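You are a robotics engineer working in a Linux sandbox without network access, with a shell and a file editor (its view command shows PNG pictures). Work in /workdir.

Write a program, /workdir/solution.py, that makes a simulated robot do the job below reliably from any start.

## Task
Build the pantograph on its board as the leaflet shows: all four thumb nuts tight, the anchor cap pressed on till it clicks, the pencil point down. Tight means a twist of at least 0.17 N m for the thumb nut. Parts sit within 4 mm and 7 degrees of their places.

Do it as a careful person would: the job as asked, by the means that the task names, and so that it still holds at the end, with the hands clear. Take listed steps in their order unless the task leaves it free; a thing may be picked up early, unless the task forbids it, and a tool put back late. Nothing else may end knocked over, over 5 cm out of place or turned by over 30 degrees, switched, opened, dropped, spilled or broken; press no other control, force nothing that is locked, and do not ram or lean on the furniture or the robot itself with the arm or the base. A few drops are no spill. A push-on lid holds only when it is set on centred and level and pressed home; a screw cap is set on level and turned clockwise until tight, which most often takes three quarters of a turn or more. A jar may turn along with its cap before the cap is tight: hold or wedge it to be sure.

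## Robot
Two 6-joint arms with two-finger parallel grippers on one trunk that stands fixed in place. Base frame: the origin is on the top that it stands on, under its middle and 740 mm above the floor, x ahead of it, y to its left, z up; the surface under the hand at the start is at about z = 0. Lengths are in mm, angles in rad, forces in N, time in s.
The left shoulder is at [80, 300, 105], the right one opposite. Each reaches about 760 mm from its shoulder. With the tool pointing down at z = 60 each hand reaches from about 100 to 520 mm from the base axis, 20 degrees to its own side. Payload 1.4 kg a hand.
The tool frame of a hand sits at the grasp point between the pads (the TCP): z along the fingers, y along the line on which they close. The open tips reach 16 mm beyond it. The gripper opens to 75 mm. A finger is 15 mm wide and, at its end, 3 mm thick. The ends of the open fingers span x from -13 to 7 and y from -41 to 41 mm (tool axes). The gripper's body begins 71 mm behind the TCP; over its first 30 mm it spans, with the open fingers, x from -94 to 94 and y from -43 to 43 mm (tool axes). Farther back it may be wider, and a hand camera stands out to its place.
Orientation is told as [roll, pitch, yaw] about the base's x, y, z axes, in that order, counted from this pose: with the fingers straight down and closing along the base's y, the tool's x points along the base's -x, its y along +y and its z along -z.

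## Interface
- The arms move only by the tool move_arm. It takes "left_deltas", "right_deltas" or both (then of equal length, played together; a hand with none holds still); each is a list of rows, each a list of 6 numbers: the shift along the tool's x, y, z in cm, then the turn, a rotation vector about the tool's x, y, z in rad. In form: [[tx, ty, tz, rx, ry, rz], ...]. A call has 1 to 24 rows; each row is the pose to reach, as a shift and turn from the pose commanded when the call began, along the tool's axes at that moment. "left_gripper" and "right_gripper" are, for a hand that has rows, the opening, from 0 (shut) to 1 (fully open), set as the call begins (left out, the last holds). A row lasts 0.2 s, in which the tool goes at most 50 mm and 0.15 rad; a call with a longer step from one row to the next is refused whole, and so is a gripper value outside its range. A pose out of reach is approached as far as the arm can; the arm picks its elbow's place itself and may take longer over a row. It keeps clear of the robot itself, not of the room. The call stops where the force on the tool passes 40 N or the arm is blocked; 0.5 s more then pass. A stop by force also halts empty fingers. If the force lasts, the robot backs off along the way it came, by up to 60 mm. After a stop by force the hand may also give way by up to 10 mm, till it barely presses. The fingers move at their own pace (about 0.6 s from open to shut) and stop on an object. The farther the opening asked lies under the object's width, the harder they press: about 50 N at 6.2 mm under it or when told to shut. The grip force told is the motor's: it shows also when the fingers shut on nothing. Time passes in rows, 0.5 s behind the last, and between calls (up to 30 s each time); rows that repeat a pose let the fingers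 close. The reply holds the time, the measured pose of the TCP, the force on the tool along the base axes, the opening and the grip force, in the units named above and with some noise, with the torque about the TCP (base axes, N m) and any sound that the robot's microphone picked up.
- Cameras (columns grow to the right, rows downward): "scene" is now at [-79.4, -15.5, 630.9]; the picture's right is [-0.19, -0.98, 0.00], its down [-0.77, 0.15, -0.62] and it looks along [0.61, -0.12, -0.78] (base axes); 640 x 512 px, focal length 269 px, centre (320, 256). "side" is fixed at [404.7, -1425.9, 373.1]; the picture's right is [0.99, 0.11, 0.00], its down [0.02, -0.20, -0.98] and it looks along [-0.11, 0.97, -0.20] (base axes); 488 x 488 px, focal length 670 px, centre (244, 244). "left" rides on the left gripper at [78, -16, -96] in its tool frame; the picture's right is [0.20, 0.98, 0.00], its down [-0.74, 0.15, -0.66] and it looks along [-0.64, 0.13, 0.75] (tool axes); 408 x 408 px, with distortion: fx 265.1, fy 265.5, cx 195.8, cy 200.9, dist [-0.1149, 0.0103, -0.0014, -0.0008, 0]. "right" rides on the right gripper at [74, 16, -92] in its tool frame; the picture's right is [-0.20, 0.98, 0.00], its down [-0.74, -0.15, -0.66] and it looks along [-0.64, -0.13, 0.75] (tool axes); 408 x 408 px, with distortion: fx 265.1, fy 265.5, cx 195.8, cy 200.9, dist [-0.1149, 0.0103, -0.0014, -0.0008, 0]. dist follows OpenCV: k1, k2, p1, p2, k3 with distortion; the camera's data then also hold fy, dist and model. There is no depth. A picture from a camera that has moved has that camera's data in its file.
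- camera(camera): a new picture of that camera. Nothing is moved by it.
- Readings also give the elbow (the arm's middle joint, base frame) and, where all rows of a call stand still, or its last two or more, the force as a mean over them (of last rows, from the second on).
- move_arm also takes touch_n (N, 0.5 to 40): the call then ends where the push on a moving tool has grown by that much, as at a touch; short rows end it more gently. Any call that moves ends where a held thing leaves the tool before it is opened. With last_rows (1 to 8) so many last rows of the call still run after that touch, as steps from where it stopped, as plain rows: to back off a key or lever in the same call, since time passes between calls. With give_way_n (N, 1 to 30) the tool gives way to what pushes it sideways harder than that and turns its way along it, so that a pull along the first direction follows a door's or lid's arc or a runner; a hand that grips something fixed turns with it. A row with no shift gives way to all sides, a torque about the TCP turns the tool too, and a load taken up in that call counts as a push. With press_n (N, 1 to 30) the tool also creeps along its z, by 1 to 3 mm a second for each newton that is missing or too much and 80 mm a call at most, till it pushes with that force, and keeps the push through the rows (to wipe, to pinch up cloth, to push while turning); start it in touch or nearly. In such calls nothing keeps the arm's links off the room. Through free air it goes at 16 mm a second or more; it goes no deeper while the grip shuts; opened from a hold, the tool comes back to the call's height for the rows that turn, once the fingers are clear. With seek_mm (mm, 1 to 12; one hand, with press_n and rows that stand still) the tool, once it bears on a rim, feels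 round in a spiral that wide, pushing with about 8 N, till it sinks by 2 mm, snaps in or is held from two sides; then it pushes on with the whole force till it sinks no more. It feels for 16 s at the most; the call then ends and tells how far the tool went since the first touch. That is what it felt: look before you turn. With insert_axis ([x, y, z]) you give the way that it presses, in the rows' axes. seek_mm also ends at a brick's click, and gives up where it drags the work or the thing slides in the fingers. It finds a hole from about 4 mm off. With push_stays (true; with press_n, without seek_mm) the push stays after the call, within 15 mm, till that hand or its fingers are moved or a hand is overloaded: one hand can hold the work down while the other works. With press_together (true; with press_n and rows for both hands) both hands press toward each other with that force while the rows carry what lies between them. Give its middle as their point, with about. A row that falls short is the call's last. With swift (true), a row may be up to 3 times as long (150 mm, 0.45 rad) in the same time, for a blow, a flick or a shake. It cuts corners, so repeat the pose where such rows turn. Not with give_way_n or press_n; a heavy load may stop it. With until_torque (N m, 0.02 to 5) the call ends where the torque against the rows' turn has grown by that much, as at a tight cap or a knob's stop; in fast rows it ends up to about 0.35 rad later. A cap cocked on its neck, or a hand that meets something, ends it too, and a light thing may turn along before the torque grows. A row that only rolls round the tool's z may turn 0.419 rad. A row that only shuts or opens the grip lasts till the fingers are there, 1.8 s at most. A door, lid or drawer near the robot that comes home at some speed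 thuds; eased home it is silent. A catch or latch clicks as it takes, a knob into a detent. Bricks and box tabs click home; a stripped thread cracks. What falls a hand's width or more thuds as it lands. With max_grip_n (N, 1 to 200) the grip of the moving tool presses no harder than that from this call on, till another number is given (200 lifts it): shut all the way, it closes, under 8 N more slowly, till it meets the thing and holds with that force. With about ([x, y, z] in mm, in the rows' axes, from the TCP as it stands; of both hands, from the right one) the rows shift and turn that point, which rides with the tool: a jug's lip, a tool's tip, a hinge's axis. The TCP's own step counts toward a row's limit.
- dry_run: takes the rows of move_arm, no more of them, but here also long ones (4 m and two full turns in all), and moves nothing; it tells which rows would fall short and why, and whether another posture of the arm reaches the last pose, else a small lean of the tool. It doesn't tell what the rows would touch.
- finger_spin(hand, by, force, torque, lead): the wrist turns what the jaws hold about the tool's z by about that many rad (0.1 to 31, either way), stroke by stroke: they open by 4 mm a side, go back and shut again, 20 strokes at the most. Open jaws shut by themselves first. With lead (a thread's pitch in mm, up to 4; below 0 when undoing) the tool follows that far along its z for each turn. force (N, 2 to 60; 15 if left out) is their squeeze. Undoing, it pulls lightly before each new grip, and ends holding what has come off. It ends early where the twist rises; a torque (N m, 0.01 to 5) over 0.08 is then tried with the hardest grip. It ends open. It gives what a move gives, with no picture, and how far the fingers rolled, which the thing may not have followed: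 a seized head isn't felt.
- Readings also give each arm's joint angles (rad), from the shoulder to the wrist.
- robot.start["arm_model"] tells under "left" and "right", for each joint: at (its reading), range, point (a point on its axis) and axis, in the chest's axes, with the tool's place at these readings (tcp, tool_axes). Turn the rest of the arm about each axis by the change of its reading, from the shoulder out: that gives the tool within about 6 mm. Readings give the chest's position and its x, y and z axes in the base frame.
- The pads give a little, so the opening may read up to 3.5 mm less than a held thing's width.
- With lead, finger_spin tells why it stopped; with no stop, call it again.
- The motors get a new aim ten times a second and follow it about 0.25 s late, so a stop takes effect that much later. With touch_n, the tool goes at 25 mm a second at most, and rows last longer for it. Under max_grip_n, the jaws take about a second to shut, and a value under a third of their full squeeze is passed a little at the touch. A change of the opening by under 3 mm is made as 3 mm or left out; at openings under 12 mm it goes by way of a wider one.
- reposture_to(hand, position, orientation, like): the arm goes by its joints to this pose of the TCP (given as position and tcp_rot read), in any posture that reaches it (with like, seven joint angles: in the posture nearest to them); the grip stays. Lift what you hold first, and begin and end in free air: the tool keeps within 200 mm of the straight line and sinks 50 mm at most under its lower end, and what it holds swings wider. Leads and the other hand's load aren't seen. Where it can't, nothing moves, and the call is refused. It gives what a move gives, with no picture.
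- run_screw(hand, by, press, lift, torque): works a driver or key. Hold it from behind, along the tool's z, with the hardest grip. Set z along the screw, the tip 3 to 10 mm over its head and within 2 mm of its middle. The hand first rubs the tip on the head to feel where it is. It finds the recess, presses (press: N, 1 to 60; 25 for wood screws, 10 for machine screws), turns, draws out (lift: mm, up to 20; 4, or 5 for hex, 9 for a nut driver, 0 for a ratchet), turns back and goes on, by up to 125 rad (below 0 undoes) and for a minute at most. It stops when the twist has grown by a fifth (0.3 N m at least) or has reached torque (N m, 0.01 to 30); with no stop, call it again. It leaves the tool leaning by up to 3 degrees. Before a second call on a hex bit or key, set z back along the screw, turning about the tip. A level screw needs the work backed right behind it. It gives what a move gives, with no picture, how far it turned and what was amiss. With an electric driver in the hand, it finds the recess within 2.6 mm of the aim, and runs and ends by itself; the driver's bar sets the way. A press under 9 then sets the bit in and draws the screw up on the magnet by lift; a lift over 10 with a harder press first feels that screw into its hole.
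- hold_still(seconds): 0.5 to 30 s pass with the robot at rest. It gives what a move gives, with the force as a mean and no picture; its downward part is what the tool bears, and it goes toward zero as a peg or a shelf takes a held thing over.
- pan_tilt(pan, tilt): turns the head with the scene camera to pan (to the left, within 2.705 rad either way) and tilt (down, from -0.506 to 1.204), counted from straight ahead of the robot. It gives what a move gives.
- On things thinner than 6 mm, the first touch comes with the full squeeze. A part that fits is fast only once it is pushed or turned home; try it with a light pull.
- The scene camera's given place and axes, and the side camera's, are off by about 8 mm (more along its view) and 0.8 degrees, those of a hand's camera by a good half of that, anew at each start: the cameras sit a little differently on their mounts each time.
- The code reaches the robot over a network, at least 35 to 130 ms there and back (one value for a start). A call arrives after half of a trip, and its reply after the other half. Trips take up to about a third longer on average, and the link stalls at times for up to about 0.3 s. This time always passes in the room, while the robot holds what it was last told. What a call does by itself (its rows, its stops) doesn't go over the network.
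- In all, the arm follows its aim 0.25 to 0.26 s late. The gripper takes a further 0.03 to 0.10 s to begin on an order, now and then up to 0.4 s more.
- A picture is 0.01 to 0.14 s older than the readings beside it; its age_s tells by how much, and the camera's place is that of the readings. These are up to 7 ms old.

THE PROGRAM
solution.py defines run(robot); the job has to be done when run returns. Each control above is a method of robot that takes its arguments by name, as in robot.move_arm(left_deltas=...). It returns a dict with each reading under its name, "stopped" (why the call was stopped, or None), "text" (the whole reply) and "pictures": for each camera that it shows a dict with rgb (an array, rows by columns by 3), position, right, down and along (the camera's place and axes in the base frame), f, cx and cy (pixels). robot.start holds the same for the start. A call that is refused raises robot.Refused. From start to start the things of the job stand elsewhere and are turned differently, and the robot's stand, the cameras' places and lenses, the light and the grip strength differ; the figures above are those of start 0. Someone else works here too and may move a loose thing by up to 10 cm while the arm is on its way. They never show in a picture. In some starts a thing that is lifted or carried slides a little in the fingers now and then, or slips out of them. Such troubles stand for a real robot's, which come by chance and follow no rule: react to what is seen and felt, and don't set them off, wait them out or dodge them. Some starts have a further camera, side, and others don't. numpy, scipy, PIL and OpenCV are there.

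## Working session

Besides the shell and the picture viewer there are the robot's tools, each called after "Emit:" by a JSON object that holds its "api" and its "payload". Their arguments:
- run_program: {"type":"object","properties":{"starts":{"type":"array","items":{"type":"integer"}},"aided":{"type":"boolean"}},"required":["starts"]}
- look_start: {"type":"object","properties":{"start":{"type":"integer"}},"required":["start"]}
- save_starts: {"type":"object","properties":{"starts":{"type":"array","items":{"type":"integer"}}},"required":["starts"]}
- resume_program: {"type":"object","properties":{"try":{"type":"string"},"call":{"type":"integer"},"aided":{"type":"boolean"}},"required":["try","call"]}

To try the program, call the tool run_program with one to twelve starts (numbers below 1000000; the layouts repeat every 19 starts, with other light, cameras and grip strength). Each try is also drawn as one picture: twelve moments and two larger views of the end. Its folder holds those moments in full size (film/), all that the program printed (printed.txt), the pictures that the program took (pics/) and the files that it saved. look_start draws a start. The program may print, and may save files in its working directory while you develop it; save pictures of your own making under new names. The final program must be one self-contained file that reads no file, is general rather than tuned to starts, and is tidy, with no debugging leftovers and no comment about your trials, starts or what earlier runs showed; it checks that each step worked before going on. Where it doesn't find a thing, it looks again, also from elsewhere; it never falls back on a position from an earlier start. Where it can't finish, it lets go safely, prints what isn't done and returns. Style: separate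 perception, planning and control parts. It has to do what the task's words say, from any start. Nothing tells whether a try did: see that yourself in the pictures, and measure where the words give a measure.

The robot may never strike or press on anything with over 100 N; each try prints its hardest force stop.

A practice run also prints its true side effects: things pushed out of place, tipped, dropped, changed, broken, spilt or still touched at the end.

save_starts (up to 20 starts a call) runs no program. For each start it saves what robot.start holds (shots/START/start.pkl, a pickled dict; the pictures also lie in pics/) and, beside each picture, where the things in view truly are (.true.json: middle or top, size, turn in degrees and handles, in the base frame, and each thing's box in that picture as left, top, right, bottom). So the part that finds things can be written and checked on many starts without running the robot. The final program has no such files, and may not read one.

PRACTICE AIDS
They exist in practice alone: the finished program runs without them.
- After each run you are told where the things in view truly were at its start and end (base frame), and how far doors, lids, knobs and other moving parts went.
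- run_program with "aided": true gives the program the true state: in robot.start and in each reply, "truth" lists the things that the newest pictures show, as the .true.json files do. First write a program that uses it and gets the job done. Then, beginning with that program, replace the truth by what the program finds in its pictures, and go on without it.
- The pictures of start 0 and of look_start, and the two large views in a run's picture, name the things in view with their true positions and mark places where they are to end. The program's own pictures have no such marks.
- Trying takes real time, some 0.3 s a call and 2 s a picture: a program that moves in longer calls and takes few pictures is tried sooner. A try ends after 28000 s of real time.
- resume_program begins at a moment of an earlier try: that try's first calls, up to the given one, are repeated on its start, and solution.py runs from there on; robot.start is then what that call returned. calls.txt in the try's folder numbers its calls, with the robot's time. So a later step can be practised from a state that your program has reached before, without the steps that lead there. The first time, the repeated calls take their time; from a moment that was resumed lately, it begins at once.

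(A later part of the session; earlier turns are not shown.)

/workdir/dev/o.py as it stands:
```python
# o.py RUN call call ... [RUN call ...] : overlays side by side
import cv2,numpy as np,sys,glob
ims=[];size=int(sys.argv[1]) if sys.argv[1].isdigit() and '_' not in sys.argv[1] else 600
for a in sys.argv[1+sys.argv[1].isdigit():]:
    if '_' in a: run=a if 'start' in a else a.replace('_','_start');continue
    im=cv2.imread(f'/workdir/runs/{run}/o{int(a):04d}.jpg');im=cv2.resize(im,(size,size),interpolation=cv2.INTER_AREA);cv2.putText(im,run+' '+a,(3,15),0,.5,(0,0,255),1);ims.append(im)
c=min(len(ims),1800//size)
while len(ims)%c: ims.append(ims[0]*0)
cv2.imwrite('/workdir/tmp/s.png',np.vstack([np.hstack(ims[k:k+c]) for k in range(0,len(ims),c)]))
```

```bash
cd /workdir && cat src/e_finding.py
```

```text
# ======================================================================================================
# Perception: the height of things, and finding them by their colours
# ======================================================================================================

class Terrain:
    """The height of all that stands on the table, but for some bodies, on a grid."""
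    CORNER, CELL, SHAPE = np.array([-300.0, -900.0]), 1.5, np.array([760, 1200])
    REACHES = (1.5, 4.5, 9.0, 18.0)
    DEPTHS = {'pine pocket': 5.0, 'walnut pocket': BOARD_TOP - POCKET_FLOOR}

    def __init__(self, world, spared=()):
        self.heights = np.zeros(self.SHAPE, np.float32)
        for body in world.bodies:
            if body.known and body not in spared and not any(body.rides_on(arm) for arm in world.arms.values()):
                for solid in body.solids:
                    self.add(solid, world.pose(body))
        sizes = [2 * round(reach / self.CELL) + 1 for reach in self.REACHES]
        self.widened = [cv2.dilate(self.heights, cv2.getStructuringElement(cv2.MORPH_ELLIPSE, (size, size))).ravel()
                        for size in sizes]

    def add(self, solid, pose):
        depth = self.DEPTHS.get(MATERIALS[solid.material])
        corners = (carry(pose, solid.vertices)[:, :2] - self.CORNER) / self.CELL
        low, high = np.clip([corners.min(0), corners.max(0) + 2], 0, self.SHAPE).astype(int)
        if (solid.flat and not depth) or (high <= low).any():
            return
        inside = np.zeros(high - low, np.uint8)
        cv2.fillConvexPoly(inside, cv2.convexHull(((corners - low)[:, ::-1] * 8).round().astype(np.int32)), 1, shift=3)
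        cells = np.argwhere(inside) + low
        planes = solid.planes @ inverse(pose)
        planes = planes[planes[:, 2] > 0.1]
        tops = (-((cells * self.CELL + self.CORNER) @ planes[:, :2].T + planes[:, 3]) / planes[:, 2]).min(1)
        self.heights[tuple(cells.T)] = tops - depth if depth else np.maximum(self.heights[tuple(cells.T)], tops)

    def cells(self, points):
        rows, columns = (((points[..., k] - self.CORNER[k]) / self.CELL + 0.5).astype(np.int32).clip(0, self.SHAPE[k] - 1)
                         for k in (0, 1))
        return rows * int(self.SHAPE[1]) + columns

    def under(self, points):
        return self.heights.ravel()[self.cells(points)]

    def gap(self, poses, points, enough):
        """For each pose, about how near these points that ride with it come to anything, up to enough."""
        gaps = []
        for batch in np.array_split(poses.astype(np.float32), len(poses) // 200 + 1):
            placed = (batch[:, :3, :3] @ points.T.astype(np.float32) + batch[:, :3, 3:]).transpose(0, 2, 1)
            cells = self.cells(placed)
            gaps.append(np.min([np.maximum((placed[..., 2] - widened[cells]).min(1), inner)
                                for inner, widened in zip((-np.inf,) + self.REACHES, self.widened) if inner < enough], 0))
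        return np.minimum(np.concatenate(gaps), enough)


# The tones that the materials have from above, against the table, and how much they vary. Sheen makes them
# lighter and paler at once.
COLOURS = {'table': ((-0.1, 0, 0), (0.3, 0.035, 0.045)), 'paper': ((0.4, 0, 0), (0.2, 0.035, 0.045)),
           'walnut': ((-0.55, 0.275, 0.23), (0.22, 0.04, 0.055)), 'pine': ((-0.1, 0.125, 0.22), (0.32, 0.028, 0.05)),
           'beech': ((-0.25, 0.215, 0.29), (0.3, 0.034, 0.045)), 'brass': ((-0.65, 0.27, 0.78), (0.4, 0.09, 0.2)),
           'black': ((-1.35, 0.08, 0.09), (0.33, 0.09, 0.13)), 'red': ((-0.9, 0.78, 0.15), (0.37, 0.18, 0.15)),
           'blue': ((-0.6, -0.45, -0.35), (0.4, 0.18, 0.13))}
WHITENING = np.linalg.cholesky(np.linalg.inv([[1, -0.35, -0.3], [-0.35, 1, 0.65], [-0.3, 0.65, 1]]))
LOOK_ALIKES = {'red': ['ring'], 'black': ['walnut pocket', 'gripper']}


class Colours:
    """Tells for each pixel of a view how much it looks like each material, from -0.5 to 1."""

    def __init__(self, view):
        self.view, world = view, view.world
        self.blocked = view.hidden | view.cover([body for body in world.bodies if body.known and body.name in
                                                 ('stand', 'leaflet')], 2) | self.arms()
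        tones = view.tones - self.grey()
        self.distances = {name: self.distance(tones - mean, sigma) for name, (mean, sigma) in COLOURS.items()}

    def distance(self, difference, sigma):
        """How unlike a material the pixels are. A channel that is clipped may truly be as much brighter as suits it."""
        misfit, axes = difference / sigma @ WHITENING, TONE_OF_RGB.T / sigma @ WHITENING
        some = self.view.clipped.any(-1)
        least, free, more = misfit[some], self.view.clipped[some], np.zeros((some.sum(), 3))
        for k in [0, 1, 2] * 6:
            more[:, k] = np.maximum(more[:, k] - (least + more @ axes) @ axes[k] / (axes[k] @ axes[k]), 0) * free[:, k]
        misfit[some] += more @ axes
        return np.square(misfit).sum(-1) / 2 + np.log(sigma).sum()

    def arms(self):
        view, mask = self.view, np.zeros(self.view.image.shape[:2], np.uint8)
        for hand, arm in view.world.arms.items():
            if not view.camera.rides_on(arm):
                balls = [(*place_of(pose), radius) for pose, radius in zip(links(hand, arm.joints), (45, 42, 55, 50, 50))]
                balls += [(*carry(arm.tool(), (0, 0, -95)), 105), (*carry(arm.tool(), (0, 0, 0)), 48)]
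                for ball in np.vstack([np.linspace(a, b, 10) for a, b in zip(balls, balls[1:])]):
                    point = carry(inverse(view.world.pose(view.camera)), ball[:3])
                    if point[2] > max(ball[3], 0.4 * np.linalg.norm(point)):
                        radius = view.focal[0] * ball[3] * np.linalg.norm(point) ** 0.5 / point[2] ** 1.5
                        cv2.circle(mask, view.project(point).round().astype(int).tolist(), int(radius), 1, -1)
        return mask > 0

    def grey(self):
        """The tone that the table has in this picture, judged from the surfaces that are known."""
        view = self.view
        pixels = np.argwhere(~self.blocked[::8, ::8]) * 8
        rays = view.rays(pixels[:, ::-1].astype(float))
        depth, _, material = view.cast(rays, view.placed())
        x, y, _ = carry(view.world.pose(view.camera), rays * depth[:, None]).T
        far = 450 if all(body.known for body in view.world.bodies if 'board' in body.name) else 165
        names = np.array(MATERIALS)[material]
        sure = np.isin(names, ('walnut', 'pine')) | ((names == 'table') & (x > 0) & (x < far) & (np.abs(y) < 420))
        if sure.sum() < 20:
            names[:], sure[:] = 'table', True
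        index = tuple(pixels[sure].T)
        greys, true = view.tones[index] - [COLOURS[name][0] for name in names[sure]], ~view.clipped[index].any(-1)
        return np.r_[np.median(greys[:, 0]), np.median(greys[true | (true.sum() < 10), 1:], 0)]

    def evidence(self, *names):
        own, other = (np.min([distance for name, distance in self.distances.items() if (name in names) == wanted], 0)
                      for wanted in (True, False))
        return np.where(self.blocked, 0, np.clip((other - own) / 1.5, -0.5, 1)).astype(np.float32)

    def unexplained(self, part):
        """The evidence for each of a part's colours, less what other known things account for."""
        others, found = [body for body in self.view.world.bodies if body.known and body is not part], {}
        for colour in part.kind.colours:
            alike = [MATERIALS.index(name) for name in [colour] + LOOK_ALIKES.get(colour, [])]
            evidence = self.evidence(colour)
            unsure = {'brass': self.view.glare, 'beech': self.view.clipped.any(-1)}.get(colour, False)
            evidence[unsure & (evidence < 0)] = 0
            found[colour] = np.where(self.view.cover(others, 2, alike), np.minimum(evidence, -0.1), evidence)
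        return found


def likeness(view, evidence, part, pose):
    """How well the part, in a pose from the camera, covers its colours in the view and nothing else: 1 at best, and
    not a number where the view cannot tell."""
    reach = 2 * int(6 * view.focal[0] / max(np.linalg.norm(place_of(pose)), 100)) + 1
    whole, scores = view.silhouette([(solid, pose) for solid in part.solids], 0), []
    if whole.sum() < 8:
        return np.nan
    rays = view.rays(np.argwhere(whole)[:, ::-1].astype(float))
    depth, _, material = view.cast(rays, [(part, pose)])
    free = view.cast(rays, view.placed(but=part))[0] > depth - 3
    for colour, image in evidence.items():
        own, mask = material == MATERIALS.index(colour), np.zeros(whole.shape, np.uint8)
        mask[whole] = own
        values = image[whole][own & free]
        if np.count_nonzero(values) > max(8, 0.3 * own.sum()):
            close = image[cv2.dilate(mask, np.ones((reach, reach))) > 0]
            scores.append(values.sum() / max(np.maximum(close, 0).sum(), np.abs(values).sum()))
    return np.mean(scores) if scores else np.nan


def end_patches(part):
    """Spots on a bar near its two ends, and spots beyond them."""
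    half = part.solids[0].vertices[:, 0].max()
    return np.array([ring(5, BAR_THICKNESS, 8, (side * (half + beyond), 0)) for beyond in (-35, 30) for side in (-1, 1)])


def ends_seen(view, evidence, part, pose):
    """Tells bars apart by their length: for each end patch, 1 if the view agrees, -1 if not, 0 if it cannot tell."""
    if not part.kind.is_bar:
        return np.ones(4)
    pixels = view.project(carry(pose, end_patches(part)))
    wood = np.max(list(evidence.values()), 0)[view.index(pixels)] * view.inside(pixels)
    there, absent = wood.mean(1) > 0.4, wood.mean(1) < np.array([-0.25, -0.25, 0, 0])
    return np.where((wood != 0).all(1), (1 * there - absent) * [1, 1, -1, -1], 0)


def plausibility(view, evidence, part, pose):
    """The likeness, less for a bar whose ends are not seen, and none for one of the wrong length."""
    ends = ends_seen(view, evidence, part, pose)
    return likeness(view, evidence, part, pose) * (0.6 + 0.1 * ends.sum()) * (ends.min() >= 0)


def face_seen(view, nut, pose):
    """Tells a nut's faces apart: the flat one is evenly lit, the one with the collar is not. From -1 to 1 as the view
    disagrees or agrees with the pose; 0 if it cannot tell."""
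    facing = unit(place_of(inverse(pose)) - nut.kind.middle)[2]
    points = np.vstack([ring(radius, NUT_HEIGHT if facing > 0 else NUT_COLLAR - 1.5) for radius in range(5, 10)])
    spots, others = carry(pose, points), view.placed(but=nut)
    pixels = view.project(spots)
    free = view.shows(pixels) & (view.cast(unit(spots), others)[0] > np.linalg.norm(spots, axis=1) - 1)
    if abs(facing) < 0.5 or free.mean() < 0.95 or view.glare[view.index(pixels)].mean() > 0.3:
        return 0.0
    soft = cv2.GaussianBlur(view.tones[..., 0], (0, 0), 0.8)
    lightness = cv2.remap(soft, pixels[None].astype(np.float32), None, cv2.INTER_LINEAR)[0]
    smooth = np.c_[points[:, :2], np.ones(len(points)), np.hypot(*points[:, :2].T)]
    unevenness = np.std(lightness - smooth @ np.linalg.lstsq(smooth, lightness, rcond=None)[0])
    return -np.sign(facing) * np.clip(np.log(unevenness / 0.05 + 1e-3), -1, 1)


def sightings(view, evidence, footprint, height, yaws, cell, count):
    """Lays the evidence flat at a height and gives the best (score, pose) matches of a convex footprint in it."""
    grid = np.stack([*np.meshgrid(np.arange(-40, 660, cell), np.arange(-620, 700, cell), indexing='ij')], -1)
    points = carry(inverse(view.world.pose(view.camera)) @ shift(0, 0, height), np.pad(grid, ((0, 0), (0, 0), (0, 1))))
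    pixels = np.where(points[..., 2:] > 0.3 * np.linalg.norm(points, axis=-1, keepdims=True), view.project(points), -9)
    flat = cv2.remap(evidence, pixels.astype(np.float32), None, cv2.INTER_LINEAR)
    rim = int(np.ceil(9 / cell))
    half = int(np.linalg.norm(footprint[:, :2], axis=1).max() / cell) + rim + 3
    scores = []
    for yaw in yaws:
        shape = np.zeros((2 * half + 1,) * 2, np.uint8)
        corners = (carry(turn(Z * yaw), footprint)[:, 1::-1] / cell + half) * 8
        cv2.fillConvexPoly(shape, cv2.convexHull(corners.round().astype(np.int32)), 1, shift=3)
        inner, outer = (cv2.dilate(shape, cv2.getStructuringElement(cv2.MORPH_ELLIPSE, (2 * k + 1,) * 2)) for k in (1, 1 + rim))
        inside, around = (cv2.filter2D(image, -1, mask / mask.sum(), borderType=cv2.BORDER_CONSTANT)
                          for image, mask in ((flat, shape), (np.maximum(flat, 0), outer - inner)))
        scores.append(inside - 0.8 * around)
    reachable = np.min([apart(grid, arm_base(hand)) for hand in HANDS], 0) < 560
    score, which, found = np.where(reachable, np.max(scores, 0), -1), np.argmax(scores, 0), []
    for _ in range(count):
        best = np.unravel_index(score.argmax(), score.shape)
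        pose = shift(*grid[best], height) @ turn(Z * yaws[which[best]])
        found.append((score[best], pose))
        score[(np.abs((grid - grid[best]) @ pose[:2, :2]) < np.maximum(0.8 * np.ptp(footprint[:, :2], axis=0), 20)).all(-1)] = -1
    return found


def part_sightings(view, evidence, part, count):
    """The (score, pose) pairs of where a view shows something like the part; each lies on the ray to its middle."""
    kind = part.kind
    footprint = carry(kind.lying(turn(Y * kind.rests[0] * DEG)), kind.solids[0].vertices)
    long = np.ptp(footprint[:, 0]) > 40
    found = sightings(view, np.max(list(evidence.values()), 0), footprint * [1, 0.9, 1] if long else footprint * 0.8,
                      25, np.arange(0, 180, 4 if long else 180) * DEG, 2.5, count)
    return [(score, pose) for score, pose in found if score > (0.12 if long else 0.2)]


def attitudes(kind, yaw):
    """The ways that a part may lie, the usual ones first, each with whether that is a flat and steady one."""
    if kind.is_bar:
        return [(turn(Z * (yaw + half)), steady) for steady in (True, False) for half in (0, np.pi)[:3 - kind.turns]]
    if 0 not in kind.rests:
        return [(turn(Z * (yaw + half)) @ turn(Y * 90 * DEG), steady) for steady in (True, False) for half in (0, np.pi)]
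    ways = [(turn(Y * tilt * DEG) @ turn(Z * yaw * DEG), True) for tilt in kind.rests if tilt != 90
            for yaw in ((0, 20, 40) if kind.turns else (0,))]
    leaning = [(90, 12, True), (25, 6, False), (52, 8, False), (120, 8, False)]
    return ways + [(turn(Z * 2 * np.pi * k / count) @ turn(Y * tilt * DEG), steady)
                   for tilt, count, steady in leaning for k in range(count)]


def resting_poses(terrain, kind, eye, sighting, attitude):
    """The poses with this attitude, borne by the terrain, whose middle lies on the ray from the eye to a sighting.
    A bar that fits nowhere is taken to lie where it fits best."""
    lying, ray, ways = kind.lying(attitude), place_of(sighting) - eye, []
    least_borne, most_blocked = (0.04, 0.03) if kind.is_bar else (0.3, 0.45)
    around = terrain.under(place_of(sighting) + np.vstack([ring(radius, 0) for radius in range(0, 49, 8)]))
    for level in np.unique(around[around < 60].round()):
        x, y, _ = eye + ray * (level + carry(lying, kind.middle)[2] - eye[2]) / ray[2]
        pose = shift(x, y, level) @ lying
        skin = carry(pose, kind.skin)
        heights = terrain.under(skin) - level
        borne, blocked = np.mean(np.abs(heights[skin[:, 2] < level + 1.5]) < 1.5), np.mean(heights > 1.5)
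        ways.append((max(least_borne - borne, blocked - most_blocked), pose))
    ways.sort(key=lambda way: way[0])
    return [pose for rank, (misfit, pose) in enumerate(ways) if misfit < 0 or (kind.is_bar and ways[0][0] >= 0 and rank < 2)]


def sliding(pose, distance, angle, lift=0.02, tilt=1e-4, point=(0, 0, 0)):
    """The covariance, in a body's own axes, of its moving about on a level top."""
    axes = adjoint(shift(*point) @ inverse(pose) @ shift(*place_of(pose)))
    return axes @ spread(distance, distance, lift, tilt, tilt, angle) @ axes.T


class Guess:
    """A way that a part may lie, with its pose counted from a nearby body, and how well views bear it out."""

    def __init__(self, world, part, near, pose, steady):
        self.part, self.near, self.steady, self.scores, self.ends = part, near, steady, [], np.zeros(4)
        self.first = self.pose = inverse(world.pose(near)) @ pose
        self.covariance = self.doubt(pose)

    def doubt(self, pose):
        kind = self.part.kind
        return sliding(pose, *((5, 0.05) if kind.is_bar else (3, 0.25)),
                       *((0.4, 0.005) if self.steady else (4, 0.1) if kind.is_bar else (2, 0.2)), kind.middle)

    @property
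    def score(self):
        standing = self.part.kind.is_pivot and tilt_of(self.first) < 0.1
        lifted = abs(carry(self.pose, self.part.kind.middle)[2] - carry(self.first, self.part.kind.middle)[2])
        return (np.mean(self.scores) + self.steady * (0.06 - 0.02 * np.clip(lifted - 1.5, 0, 5)) + 0.06 * standing
                - 0.5 * (self.ends.min() < 0))

    def test(self, view, evidence):
        """Fits the guess to one more view and scores its outline and its colours; False if it is not in view."""
        frame, covariance = view.pose_of(self.near), self.covariance + spread(*[0.6] * 3, *[0.005] * 3)
        fit = track(view, self.part, frame @ self.pose, covariance)
        if fit.information is None:
            return False
        self.pose = inverse(frame) @ fit.pose
        self.covariance = np.linalg.inv(np.linalg.inv(covariance) + 0.5 * fit.information)
        self.ends += ends_seen(view, evidence, self.part, fit.pose)
        self.scores.append(0.5 * (fit.quality + np.nan_to_num(likeness(view, evidence, self.part, fit.pose), nan=0.4)))
        if self.part.name == 'thumb nut':
            self.scores[-1] += 0.15 * min(face_seen(view, self.part, fit.pose), 0)
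        self.dev = getattr(self, 'dev', []) + [(round(fit.quality, 2), round(float(2 * self.scores[-1] - fit.quality), 2))]  # DEV
        return True

    def settled(self):
        """The fitted pose; for a steady one, with the height and the tilt that it must have."""
        if not self.steady:
            return self.pose
        before, after = (carry(pose, self.part.kind.middle) for pose in (self.first, self.pose))
        return shift(*(after - before)[:2]) @ about(before, turn(Z * yaw_of(self.pose @ inverse(self.first)))) @ self.first
```

```bash
cd /workdir/dev && python o.py 520 048_start216 10 12 176 178 182 189 && echo ok
```

```text
ok
```

View /workdir/tmp/s.png

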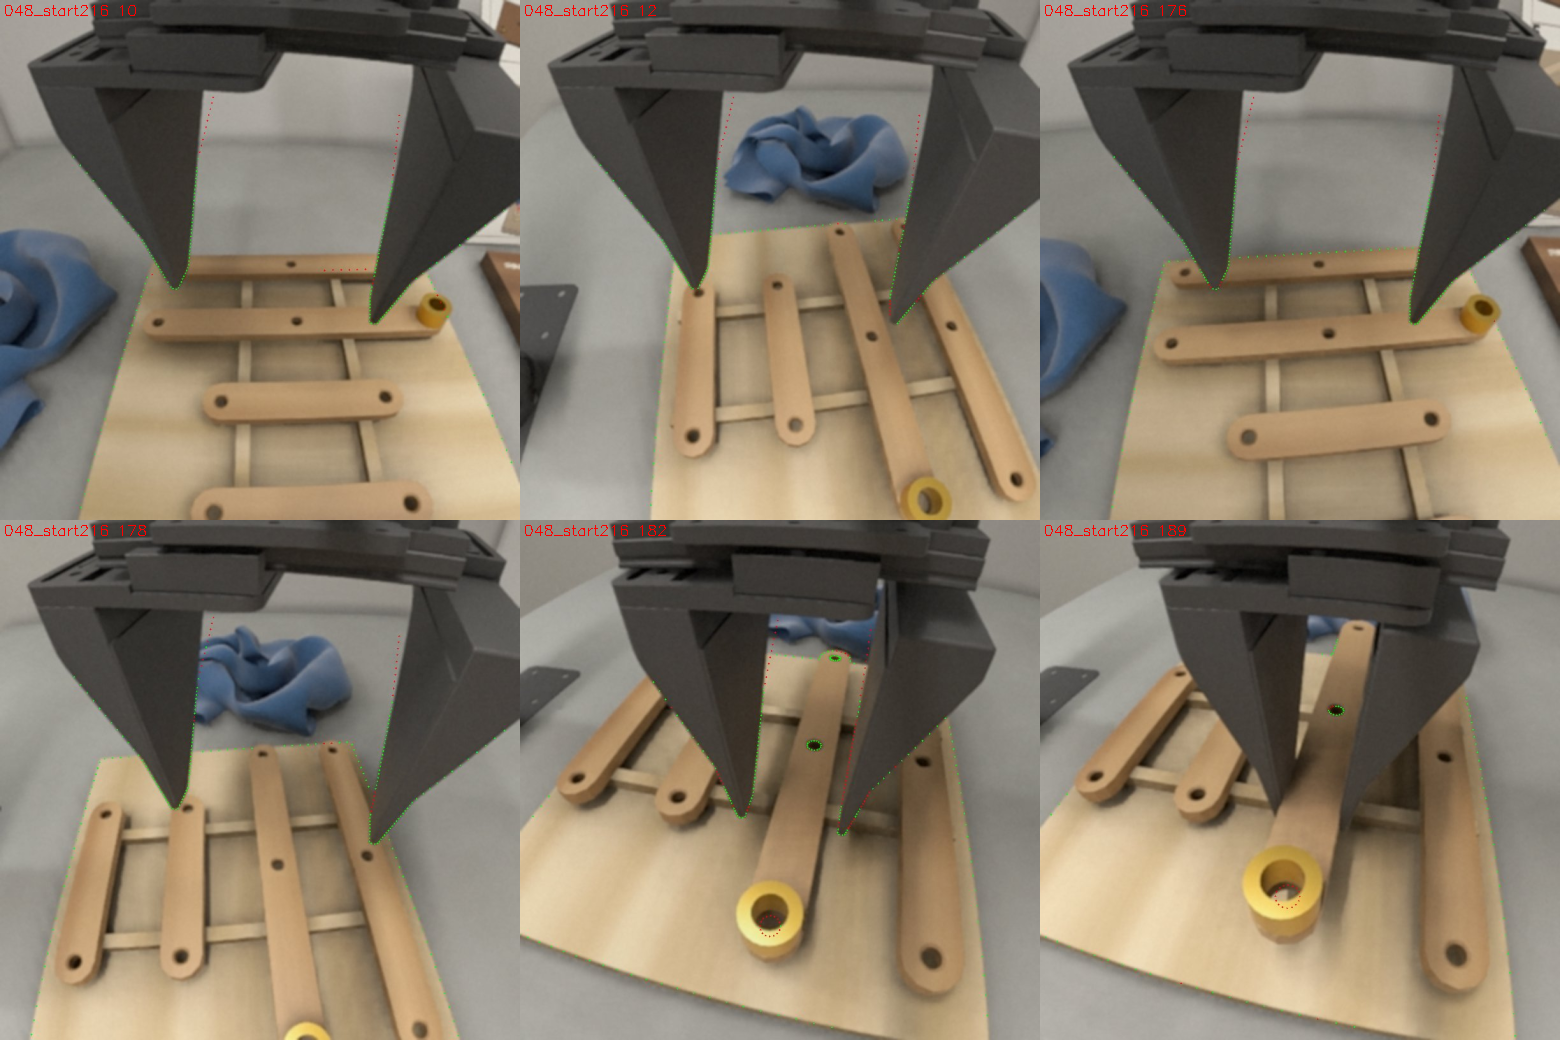

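```bash
cd /workdir && grep -n -i "socket\|def bar_solids\|def ring" -A1 src/b_shapes.py src/a_geometry.py | head -60; cat dev/lib.py; sed -n 1,40p dev/w4.py; ls dev/*.py | tr '\n' ' '
```

```text
src/b_shapes.py:75:def ring(radius, z, sides=24, at=(0, 0), phase=0.0):
src/b_shapes.py-76-    angles = phase + np.arange(sides) * 2 * np.pi / sides
--
src/b_shapes.py:161:def bar_solids(holes, socket=None):
src/b_shapes.py:162:    ends = [min(holes), max(holes) if socket is None else socket]
src/b_shapes.py-163-    solids = [Solid(np.vstack([ring(BAR_WIDTH / 2, z, 20, (x, 0), 9 * DEG) for x in ends for z in (0, BAR_THICKNESS)]),
--
src/b_shapes.py:166:    if socket is not None:
src/b_shapes.py:167:        solids += [lathe([(10.5, BAR_THICKNESS), (10.5, 22)], 'brass', at=(socket, 0), step=3),
src/b_shapes.py:168:                   spot(6.0, 22, 'hole', at=(socket, 0), weight=0)]
src/b_shapes.py-169-    return solids
--
src/b_shapes.py:219:    'socket bar': Kind(bar_solids((-95, 0), 95), 1, BAR_WIDTH, (0,), (18, 0, 55, -18, -55, -70)),
src/b_shapes.py-220-    'short bar': Kind(bar_solids((-47.5, 47.5)), 2, BAR_WIDTH, (0,), (0, -15, 15)),
import glob,pickle,sys,time
for f in sorted(glob.glob('/workdir/src/[a-y]_*.py')): exec(compile(open(f).read(),f,'exec'))
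np.set_printoptions(precision=2,suppress=True,linewidth=200)
def cam_pose(c):
    T=shift(*c['position']);R=np.array([c['right'],c['down'],c['along']]).T;u,_,vt=np.linalg.svd(R);T[:3,:3]=u@vt;return T
def draw(view,items,scale=2,rot=True,gamma=.8):
    im=(255*(((view.image-10)/255).clip(0,1))**gamma).astype(np.uint8)[...,::-1]
    im=cv2.resize(im,None,fx=scale,fy=scale,interpolation=cv2.INTER_CUBIC)
    for body,pose in items:
        o=Outline(view,body,pose)
        if len(o.points)<1: continue
        seen,found,off,n=o.measure(pose,2);px=o.trace(pose)[0]
        for p,s,f,d in zip(px,seen,found,off):
            if s: cv2.circle(im,tuple((((p+.5)*scale-.5)*8).round().astype(int).tolist()),8,(0,255,0) if f and abs(d)<.9 else (0,0,255),-1,shift=3)
    return im[::-1,::-1].copy() if rot and im.shape[0]==im.shape[1] else im
def grid(ims,cols,out='/workdir/tmp/s.png'):
    H=max(i.shape[0] for i in ims);W=max(i.shape[1] for i in ims);rows=(len(ims)+cols-1)//cols
    S=np.zeros((rows*H,cols*W,3),np.uint8)
    for k,i in enumerate(ims): S[k//cols*H:k//cols*H+i.shape[0],k%cols*W:k%cols*W+i.shape[1]]=i
    cv2.imwrite(out,S)
def label(im,t): cv2.putText(im,t,(3,13),0,.45,(0,0,255),1);return im
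class ShapeStats:
    """per-solid shift and stretch (mm at the solid's rim) that the pictures ask for; the pose per picture is free within cov"""
    def __init__(s): s.d={}
    def add(s,view,body,pose,cov,reach=3,key=None,skip_resting=True):
        o=Outline(view,body,pose)
        if len(o.points)<6: return
        seen,found,off,n=o.measure(pose,reach);M=np.einsum('ni,nij->nj',n,o.motion(pose));ns=len(body.solids)
        A=np.zeros((len(off),ns*6))
        for i,so in enumerate(o.dev[0]):
            k=body.solids.index(so);half=np.maximum(np.ptp(so.vertices,axis=0)/2,1e-3)
            A[i,6*k:6*k+3]=M[i,:3];A[i,6*k+3:6*k+6]=M[i,:3]*(o.points[i]-so.middle)/half
            if so.flat: A[i,6*k+2]=A[i,6*k+5]=0
        ok=found&~(o.dev[1]&skip_resting)
        s.d.setdefault(key or body.name,(body,[]))[1].append((A[ok],M[ok],off[ok],cov))
    def report(s):
        for name,(body,L) in s.d.items():
            x=np.zeros(L[0][0].shape[1]);ps=[np.zeros(6) for _ in L]
            for sc in(2,1,.7,.5,.5):
                H=np.eye(len(x))*4;g=np.zeros(len(x));rs=[];st=[]
                for (A,M,off,cov),p in zip(L,ps):
                    r=off-A@x-M@p;w=1/(1+(r/sc)**2)/.5**2;rs.append(r)
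                    Hi=np.linalg.inv(M.T@(M*w[:,None])+np.linalg.inv(cov+np.eye(6)*1e-10));Bm=A.T@(M*w[:,None])
                    H+=A.T@(A*w[:,None])-Bm@Hi@Bm.T;g+=A.T@(w*off)-Bm@Hi@(M.T@(w*off));st.append((Hi,w))
                x=np.linalg.solve(H,g);ps=[Hi@(M.T@(w*(off-A@x))) for (A,M,off,cov),(Hi,w) in zip(L,st)]
            AA=np.vstack([l[0] for l in L]);r=np.concatenate(rs);print(name,len(L),'pictures')
            for k,so in enumerate(body.solids):
                m=np.abs(AA[:,6*k:6*k+3]).sum(1)>0
                if m.sum()>10: print('  ',k,MATERIALS[so.material],so.middle.round(1),'n',m.sum(),'shift',x[6*k:6*k+3],'grow',x[6*k+3:6*k+6],'mad %.2f'%np.median(np.abs(r[m])))
exec(compile(open('/workdir/dev/hooks.py').read(),'hooks','exec'))
import json
def load_state(path): return _load(path)
def _load(path):
    u=_U(open(path,'rb'));u.robot=None;return u.load()[0]
def load_pic(run,call,cam):
    f=glob.glob(f'/workdir/runs/{run}/pics/*{call:03d}_{cam}.png')[0];p=json.load(open(f[:-4]+'.json'));p['rgb']=cv2.imread(f)[...,::-1].copy();return p
_PICS={}
def looks(run): return {l['call']:dict(l,run=run) for l in pickle.load(open(f'/workdir/runs/{run}/looks.pkl','rb'))}
def picture_of(l):
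    if l['run'] not in _PICS:
        _PICS[l['run']]={}
        for f in sorted(glob.glob(f"/workdir/runs/{l['run']}/pics/*.json")):
            j=json.load(open(f))
            if 'position' in j: _PICS[l['run']][tuple(j['position']),j.get('age_s'),tuple(j['along'])]=f[:-5]+'.png'
    i=l['info'];return dict(i,rgb=cv2.imread(_PICS[l['run']][tuple(np.array(i['position']).tolist()),i.get('age_s'),tuple(np.array(i['along']).tolist())])[...,::-1].copy())
def solids_for(name,k,state):
    if name=='finger': state['f']=-state.get('f',-1);return finger_solids(state['f'])
    if name in KINDS: return KINDS[name].solids
    f={'palm':palm_solids,'pantograph board':board_solids,'bar board':rack_solids,'pivot board':tray_solids,'stand':stand_solids,'leaflet':leaflet_solids}.get(name)
    return f() if f else []
_SOL={}
def rebuild(l):
    W=World();st={}
    for k,(n,p,par) in enumerate(l['bodies']):
        if (n,k) not in _SOL: _SOL[n,k]=solids_for(n,k,st)
        W.add(n,_SOL[n,k],None,p)
    for b,(n,p,par) in zip(W.bodies,l['bodies']):
        if par is not None and p is not None: b.parent=W.bodies[par];b.pose=inverse(l['bodies'][par][1])@p
    return W,View(W,W.bodies[l['cam']],picture_of(l))
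def bench_of(l,W=None):
    """a Bench for one recorded look; with W (an earlier one's bench) only the camera, fingers and boards are moved"""
    if W is None:
        W,v=rebuild(l);B=object.__new__(Bench);B.world=W;n=lambda s:[b for b in W.bodies if b.name==s][0]
        B.board,B.rack,B.tray,B.stand,B.leaflet=map(n,('pantograph board','bar board','pivot board','stand','leaflet'));B.boards=[B.board,B.rack,B.tray]
        B.parts=[b for b in W.bodies if b.name in KINDS];B.seated=[p for p in B.parts if p.parent is B.board];B.hands=[];B.view=v;return B
    B=W
    for b,(n,p,par) in zip(B.world.bodies,l['bodies']):
        if n not in KINDS and p is not None: b.pose=inverse(B.world.pose(b.parent))@p
    B.view=View(B.world,B.world.bodies[l['cam']],picture_of(l));return B
import glob,re,collections
for f in sorted(glob.glob('/workdir/runs/04[1-6]_*/log.txt')):
    sus=[];n=0;moved=set()
    lines=open(f).read().splitlines()
    for l in lines:
        m=re.match(r'\s*[\d.]+ c(\d+) MOVED (.*board)',l)
        if m: moved.add(int(m[1]))
        m=re.match(r'\s*[\d.]+ c(\d+)\s+look \d+ ([lr]): (.*)',l)
        if not m: continue
        n+=1;first={};last={}
        for x in m[3].split('; '):
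            k=re.match(r'(!?)(\w*board) (\d+) q([\d.]+)',x)
            if k: first.setdefault(k[2],(int(k[3]),float(k[4])));last[k[2]]=(k[1],int(k[3]),float(k[4]))
        for b,(e,q) in first.items():
            if e>=20 and q<0.3 and last[b][0]: sus.append('%s%s:%s%d/%.2f'%(m[1],m[2],b[0]+b[1],e,q))
    print(f[14:25],n,len(sus),'MOVED',sorted(moved),' '.join(sus[:14]))
dev/b1.py dev/b2.py dev/b3.py dev/c1.py dev/c2.py dev/c3.py dev/c4.py dev/c5.py dev/c6.py dev/c7.py dev/c8.py dev/e1.py dev/e2.py dev/e3.py dev/e4.py dev/ed.py dev/g1.py dev/g2.py dev/g3.py dev/g4.py dev/g5.py dev/g6.py dev/g7.py dev/g8.py dev/hooks.py dev/insp.py dev/k.py dev/kin0.py dev/lib.py dev/m1.py dev/m2.py dev/m3.py dev/m4.py dev/n1.py dev/n2.py dev/n3.py dev/n4.py dev/n5.py dev/n6.py dev/n7.py dev/n8.py dev/n9.py dev/o.py dev/p1.py dev/p2.py dev/p3.py dev/p4.py dev/p5.py dev/p6.py dev/p7.py dev/plot.py dev/q1.py dev/q2.py dev/q3.py dev/q4.py dev/q5.py dev/q6.py dev/q7.py dev/q8.py dev/r1.py dev/r2.py dev/r3.py dev/s1.py dev/s2.py dev/s3.py dev/s4.py dev/s5.py dev/s6.py dev/t.py dev/t1.py dev/t2.py dev/t3.py dev/t4.py dev/t5.py dev/t6.py dev/t7.py dev/t8.py dev/t9.py dev/tr.py dev/tri.py dev/v.py dev/v1.py dev/w1.py dev/w2.py dev/w3.py dev/w4.py dev/w5.py dev/x1.py dev/x2.py dev/x3.py dev/x4.py dev/x5.py dev/x6.py dev/x7.py dev/x8.py dev/x9.py dev/y1.py dev/y2.py dev/y3.py dev/y4.py dev/y5.py dev/y6.py dev/y7.py dev/y8.py dev/z.py dev/z2.py 
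```

```bash
cd /workdir && cat src/d_tracking.py
```

```text
# ======================================================================================================
# Perception: fitting a body's outline to a picture
# ======================================================================================================

def widened(mask, margin):
    return cv2.dilate(mask.astype(np.uint8), cv2.getStructuringElement(cv2.MORPH_ELLIPSE, (2 * margin + 1,) * 2)) > 0


class View:
    """A picture, with the body of the camera that took it."""

    def __init__(self, world, camera, picture):
        self.world, self.camera = world, camera
        self.info = {key: value for key, value in picture.items() if key != 'rgb'}  # DEV
        self.image = cv2.GaussianBlur(picture['rgb'].astype(np.float32), (0, 0), 0.5) + 10
        self.tones = np.log(self.image) @ TONE_OF_RGB.T.astype(np.float32)
        self.size = np.array(self.image.shape[1::-1])
        self.focal = np.array([picture['f'], picture.get('fy', picture['f'])])
        self.centre = np.array([picture['cx'], picture['cy']])
        self.distortion = np.array(picture.get('dist', np.zeros(5)), float)
        self.clipped = self.image > 258
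        self.glare = widened((self.image[..., :2] > (238, 230)).all(-1) & (self.tones[..., 1] < 0.065), 2)
        self.slopes = {}
        self.mask_fingers()

    def mask_fingers(self):
        self.hidden = self.cover([body for body in self.world.bodies if body.name in ('finger', 'palm')
                                  and body.parent is self.camera.parent], 3)

    def project(self, points):
        x, y = np.moveaxis(points[..., :2] / np.maximum(points[..., 2:], 1.0), -1, 0)
        k1, k2, p1, p2, _ = self.distortion
        square = np.minimum(x * x + y * y, 3.0)
        scale = 1 + k1 * square + k2 * square ** 2
        return np.stack([x * scale + 2 * p1 * x * y + p2 * (square + 2 * x * x),
                         y * scale + 2 * p2 * x * y + p1 * (square + 2 * y * y)], -1) * self.focal + self.centre

    def rays(self, pixels):
        flat = cv2.undistortPoints(((pixels - self.centre) / self.focal).reshape(-1, 1, 2), np.eye(3), self.distortion)
        return unit(np.c_[flat[:, 0], np.ones(len(flat))])

    def pose_of(self, body):
        return inverse(self.world.pose(self.camera)) @ self.world.pose(body)

    def placed(self, but=None):
        """The bodies that are known, each with its pose from the camera."""
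        return [(body, self.pose_of(body)) for body in self.world.bodies if body.known and body.solids and body is not but]

    def inside(self, pixels, margin=2):
        return ((pixels >= margin) & (pixels <= self.size - 1 - margin)).all(-1)

    def index(self, pixels):
        """The rows and columns of pixels."""
        return tuple(np.moveaxis(pixels.round().astype(int).clip(0, self.size - 1), -1, 0)[::-1])

    def shows(self, pixels):
        return self.inside(pixels) & ~self.hidden[self.index(pixels)]

    def silhouette(self, placed, margin):
        """The pixels that these (solid, pose) pairs take up."""
        mask = np.zeros(self.image.shape[:2], np.uint8)
        for solid, pose in placed:
            points = carry(pose, np.vstack([solid.vertices, solid.edges[:, 0]]))
            if (points[:, 2] > 10).sum() > 2:
                pixels = self.project(points[points[:, 2] > 10]).clip(-3000, 3000)
                cv2.fillConvexPoly(mask, cv2.convexHull((pixels * 8).round().astype(np.int32)), 1, shift=3)
        return widened(mask, margin)

    def cover(self, bodies, margin, materials=range(len(MATERIALS))):
        return self.silhouette([(solid, pose) for body in bodies for pose in [self.pose_of(body)] for solid in body.solids
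                                if solid.material in materials], margin)

    def cast(self, rays, placed):
        """For each ray the distance, the solid and the material that it meets first among (body, pose) pairs."""
        camera = self.world.pose(self.camera)
        depth = camera[2, 3] / np.maximum(-rays @ camera[2, :3], 1e-4)
        hit, material = np.zeros(len(rays), np.int64), np.zeros(len(rays), int)
        for body, pose in placed:
            eye, local = place_of(inverse(pose)), rays @ pose[:3, :3]
            for solid in body.solids:
                offset = solid.middle - eye
                near = np.flatnonzero(offset @ offset - np.maximum(local @ offset, 0) ** 2 < solid.radius ** 2)
                if len(near):
                    rate = local[near] @ solid.planes[:, :3].T
                    reach = -(solid.planes[:, :3] @ eye + solid.planes[:, 3]) / np.where(rate == 0, 1e-12, rate)
                    enter, leave = np.where(rate < 0, reach, 0).max(1), np.where(rate >= 0, reach, np.inf).min(1)
                    first = (enter < leave) & (enter < depth[near])
                    near = near[first]
                    depth[near], hit[near], material[near] = enter[first], id(solid), solid.material
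        return depth, hit, material

    def slope(self, scale):
        """The step in tone across each pixel, along the columns and the rows, at this scale."""
        if scale not in self.slopes:
            soft = cv2.GaussianBlur(self.tones, (0, 0), scale)
            gain = 2.5 * np.hypot(scale, 1.0) / 8
            self.slopes[scale] = np.concatenate([cv2.Sobel(soft, -1, 1, 0), cv2.Sobel(soft, -1, 0, 1)], -1) * gain
        return self.slopes[scale]


class Outline:
    """The points of a body's silhouette that a view should show, each with the change of tone across it as it is
    without and with glare. With whole, what rides on the body counts as a part of it. A round part's outline
    tells nothing of its spin."""

    def __init__(self, view, body, pose, whole=False):
        self.view, self.own = view, body.name == 'finger'
        freedoms = np.r_[np.ones(5), body.name not in KINDS or body.kind.turns > 0]
        self.telling = np.outer(freedoms, freedoms)
        eye = place_of(inverse(pose))
        members = [(body, np.eye(4))] + [(other, other.pose) for other in view.world.bodies if whole and other.parent is body]
        solids, frames = zip(*[(solid, frame) for member, frame in members for solid in member.solids if solid.weight])
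        edges = np.vstack([solid.edges @ frame[:3, :3].T + np.outer([1, 0, 0, 0], place_of(frame))
                           for solid, frame in zip(solids, frames)])
        owner = np.repeat(np.arange(len(solids)), [len(solid.edges) for solid in solids])
        facing = np.einsum('nfk,nk->nf', edges[:, 2:], eye - edges[:, 0]) > 0
        spots = carry(pose, edges[:, 0])
        keep = (facing[:, 0] != facing[:, 1]) & (spots[:, 2] > 25) & view.inside(view.project(spots), -25)
        edges, owner = edges[keep], owner[keep]
        self.points, self.tangents, self.outward = edges[:, 0], edges[:, 1], edges[:, 2] + edges[:, 3]
        self.weights, self.contrast = np.zeros(0), np.zeros((2, 0, 3))
        if not len(edges):
            return
        pixels, normals = self.trace(pose)
        placed = [(other, pose @ inverse(view.pose_of(body)) @ view.pose_of(other) if other is body or other.rides_on(body)
                   else view.pose_of(other)) for other in view.world.bodies if other.known and other.solids]
        probes = pixels + np.array([-0.6, 0.6, 3.0, -2.2])[:, None, None] * normals
        depth, hit, material = (part.reshape(4, -1) for part in view.cast(view.rays(probes), placed))
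        distance = np.linalg.norm(self.points - eye, axis=1)
        flat = np.array([solid.flat for solid in solids])[owner]
        step = np.array([table[material[0]] - table[material[1]] for table in (TONE_TABLE, GLARE_TABLE)])
        if self.own:
            step[:] = TONES['gripper']
        strength = (step ** 2) @ TONE_TRUST
        contrast = (step * TONE_TRUST) / np.maximum(strength, 0.02)[..., None]
        stray = np.maximum(*[np.abs(((TONE_TABLE[material[far]] - TONE_TABLE[material[near]]) * contrast[0]).sum(1))
                             for near, far in ((1, 2), (0, 3))])
        keep = ((hit[0] == np.array([id(solid) for solid in solids])[owner]) & (material[0] != material[1])
                & (depth[1] > distance * 0.985) & (stray < 0.45) & (strength[0] > 0.02))
        resting = ~flat & (depth[1] < distance + 1.5)
        weights = np.array([solid.weight for solid in solids])[owner] * np.where(resting | (stray > 0), 0.3, 1.0)
        self.points, self.tangents, self.outward = self.points[keep], self.tangents[keep], self.outward[keep]
        self.weights, self.contrast = weights[keep], contrast[:, keep]
        self.dev = [solids[k] for k in owner[keep]], resting[keep]  # DEV

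    def trace(self, pose):
        """Where the points fall in the picture, and the outward normals there."""
        project = self.view.project
        pixels = project(carry(pose, self.points))
        normals = unit(project(carry(pose, self.points + 0.1 * self.tangents)) - pixels)[:, ::-1] * [1, -1]
        out = project(carry(pose, self.points + 0.1 * self.outward)) - pixels
        return pixels, normals * np.where((normals * out).sum(1) < 0, -1, 1)[:, None]

    def motion(self, pose):
        """How a twist of the body moves the points in the picture (n x 2 x 6)."""
        project = self.view.project
        pixels = project(carry(pose, self.points))
        along = np.stack([project(carry(pose, self.points + 0.1 * axis)) - pixels for axis in (X, Y, Z)], -1) / 0.1
        return np.concatenate([along, np.cross(self.points[:, None], along)], -1)

    def visible(self, pixels):
        return self.view.inside(pixels) if self.own else self.view.shows(pixels)

    def search(self, pose, covariance, random):
        """The pose within the covariance at which the outline meets the picture's edges best, by sampling."""
        subset = random.permutation(len(self.points))[:90]
        values, vectors = np.linalg.eigh(covariance)
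        root = vectors * np.sqrt(np.maximum(values, 0))
        pixels, normals = (part[subset] for part in self.trace(pose))
        motion = self.motion(pose)[subset] @ root
        wanted = -(normals[:, :, None] * self.contrast[:, subset, None]).reshape(2, -1, 6).astype(np.float32)
        reach = np.sqrt(np.mean(np.sum(motion ** 2, (1, 2))))
        if reach < 1.5:
            return pose
        rates, axes = np.linalg.eigh(np.einsum('nij,nik->jk', motion, motion) / len(subset))
        draws = np.vstack([np.zeros(6), random.normal(size=(int(np.clip(reach * 120, 300, 3000)), 6))])
        for scale in [scale for scale in (4, 2) if reach > 2.5 * scale] + [1, 1]:
            moved = pixels + np.einsum('nij,kj->kni', motion, draws)
            index = self.view.index(moved)
            responses = np.einsum('kni,vni->vkn', self.view.slope(scale)[index], wanted).clip(-0.3, 0.8)
            response = np.where(self.view.glare[index], responses.max(0), responses[0])
            score = np.where(self.visible(moved), response, 0.15) @ self.weights[subset] / self.weights[subset].sum()
            best = draws[np.argsort(0.008 * (draws ** 2).sum(1) - score)[:15]]
            jitter = axes * np.minimum(0.5, 0.8 * scale / np.sqrt(np.maximum(rates, 1e-9)))
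            draws = np.vstack([best, np.repeat(best, 50, 0) + random.normal(size=(750, 6)) @ jitter.T])
        return pose @ pose_of(root @ best[0])

    def measure(self, pose, reach):
        """For each point whether it can be seen, whether an edge lies within reach, and how far outward. An edge that
        is not found where the picture is overexposed does not count."""
        pixels, normals = self.trace(pose)
        steps = np.arange(-reach - 2, reach + 2.01, 0.5)
        lines = pixels[:, None] + steps[:, None] * normals[:, None]
        beside = pixels[:, None] + np.array([-2, 0, 2])[:, None] * normals[:, None]
        seen, washed_out = self.visible(beside).all(1), self.view.clipped[self.view.index(beside)].any(-1).sum(1) > 1
        profile = np.mean([cv2.remap(self.view.image, (lines + side * normals[:, None, ::-1] * [1, -1]).astype(np.float32),
                                     None, cv2.INTER_LINEAR, borderMode=cv2.BORDER_REPLICATE) for side in (-0.8, 0, 0.8)], 0)
        inner, outer, steps, index = profile[:, :-6], profile[:, 6:], steps[3:-3], np.arange(len(profile))
        responses = np.einsum('nsk,vnk->vns', np.log(inner / outer), self.contrast @ TONE_OF_RGB)
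        responses[1] *= self.view.glare[self.view.index(lines[:, 3:-3])]
        glaring = (responses[0].max(1).clip(0) < responses[1].max(1).clip(0, 0.45)).astype(int)
        response, channels = responses[glaring, index], self.contrast[glaring, index] @ TONE_OF_RGB
        peak = np.argmax(np.minimum(response, 1.5) * (1 - 0.35 * (steps / reach) ** 2) + 0.05 * response, 1)
        level = (inner + outer)[index, peak]
        linear = np.einsum('nsk,nk->ns', (profile[:, 1:-5] - profile[:, 5:-1]) / level[:, None], channels)
        close = np.abs(np.arange(len(steps)) - peak[:, None]) <= 2
        top = np.argmax(np.where(close, linear, -np.inf), 1).clip(1, len(steps) - 2)
        before, at, after = (linear[index, top + k] for k in (-1, 0, 1))
        offset = steps[top] + 0.25 * np.clip((before - after) / np.minimum(before - 2 * at + after, -1e-6), -2, 2)
        found = seen & (response[index, peak] > 0.22) & (at >= np.maximum(before, after))
        return found | (seen & ~washed_out), found, offset, normals

    def fit(self, pose, prior, covariance, reaches):
        """Draws the outline onto the edges; gives the Fit."""
        stiffness = np.zeros((7, 7))
        stiffness[:6, :6] = np.linalg.inv(covariance + spread(*[1e-2] * 3, *[1e-4] * 3))
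        stiffness[6, 6] = 1 / 0.25 ** 2
        for reach in reaches:
            seen, found, offset, normals = self.measure(pose, reach)
            rows = np.c_[np.einsum('ni,nij->nj', normals, self.motion(pose)), np.ones(len(offset))]
            weights = self.weights * found / max(1.0, (self.weights * found).sum() / 40)
            pull, step = np.r_[twist_of(inverse(pose) @ prior), 0], np.zeros(7)
            for scale in (reach / 2, reach / 3, reach / 4, reach / 4):
                trust = weights / (1 + ((offset - rows @ step) / scale) ** 2) / (0.15 * reach + 0.1) ** 2
                normal, slope = rows.T @ (rows * trust[:, None]), rows.T @ (trust * offset)
                step = np.linalg.solve(normal + stiffness, slope + stiffness @ pull)
            pose = pose @ pose_of(step[:6])
        good = found & (np.abs(offset - rows @ step) < 0.9)
        share = normal[:6, 6] / (normal[6, 6] + stiffness[6, 6])
        information = (normal[:6, :6] - np.outer(share, normal[6, :6])) * self.telling
        rest = slope[:6] - share * slope[6] - information @ step[:6]
        free = np.linalg.solve(information + spread(*[0.5] * 3, *[20] * 3), rest * np.diag(self.telling))
        return Fit(pose, pose @ pose_of(free), information, self.weights @ good, self.weights @ seen)


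class Fit:
    """pose heeds the prior, seen only the picture. support and expected are weighted counts of outline points."""

    def __init__(self, pose, seen=None, information=None, support=0.0, expected=0.0):
        self.pose, self.seen, self.information, self.support, self.expected = pose, seen, information, support, expected
        self.quality = support / (expected + 1)
        self.good = support > 8 and self.quality > 0.55


RANDOM = np.random.default_rng(0)


def track(view, body, pose, covariance, whole=False):
    """Fits the body to the picture from a pose in the camera's frame and that pose's covariance."""
    outline = Outline(view, body, pose, whole)
    if len(outline.points) < 6:
        return Fit(pose)
    covariance = covariance * outline.telling
    fit = outline.fit(outline.search(pose, covariance, RANDOM), pose, covariance, (4, 3))
    outline = Outline(view, body, fit.pose, whole)
    return outline.fit(fit.pose, pose, covariance, (3, 2, 2)) if len(outline.points) >= 6 else Fit(pose)
```

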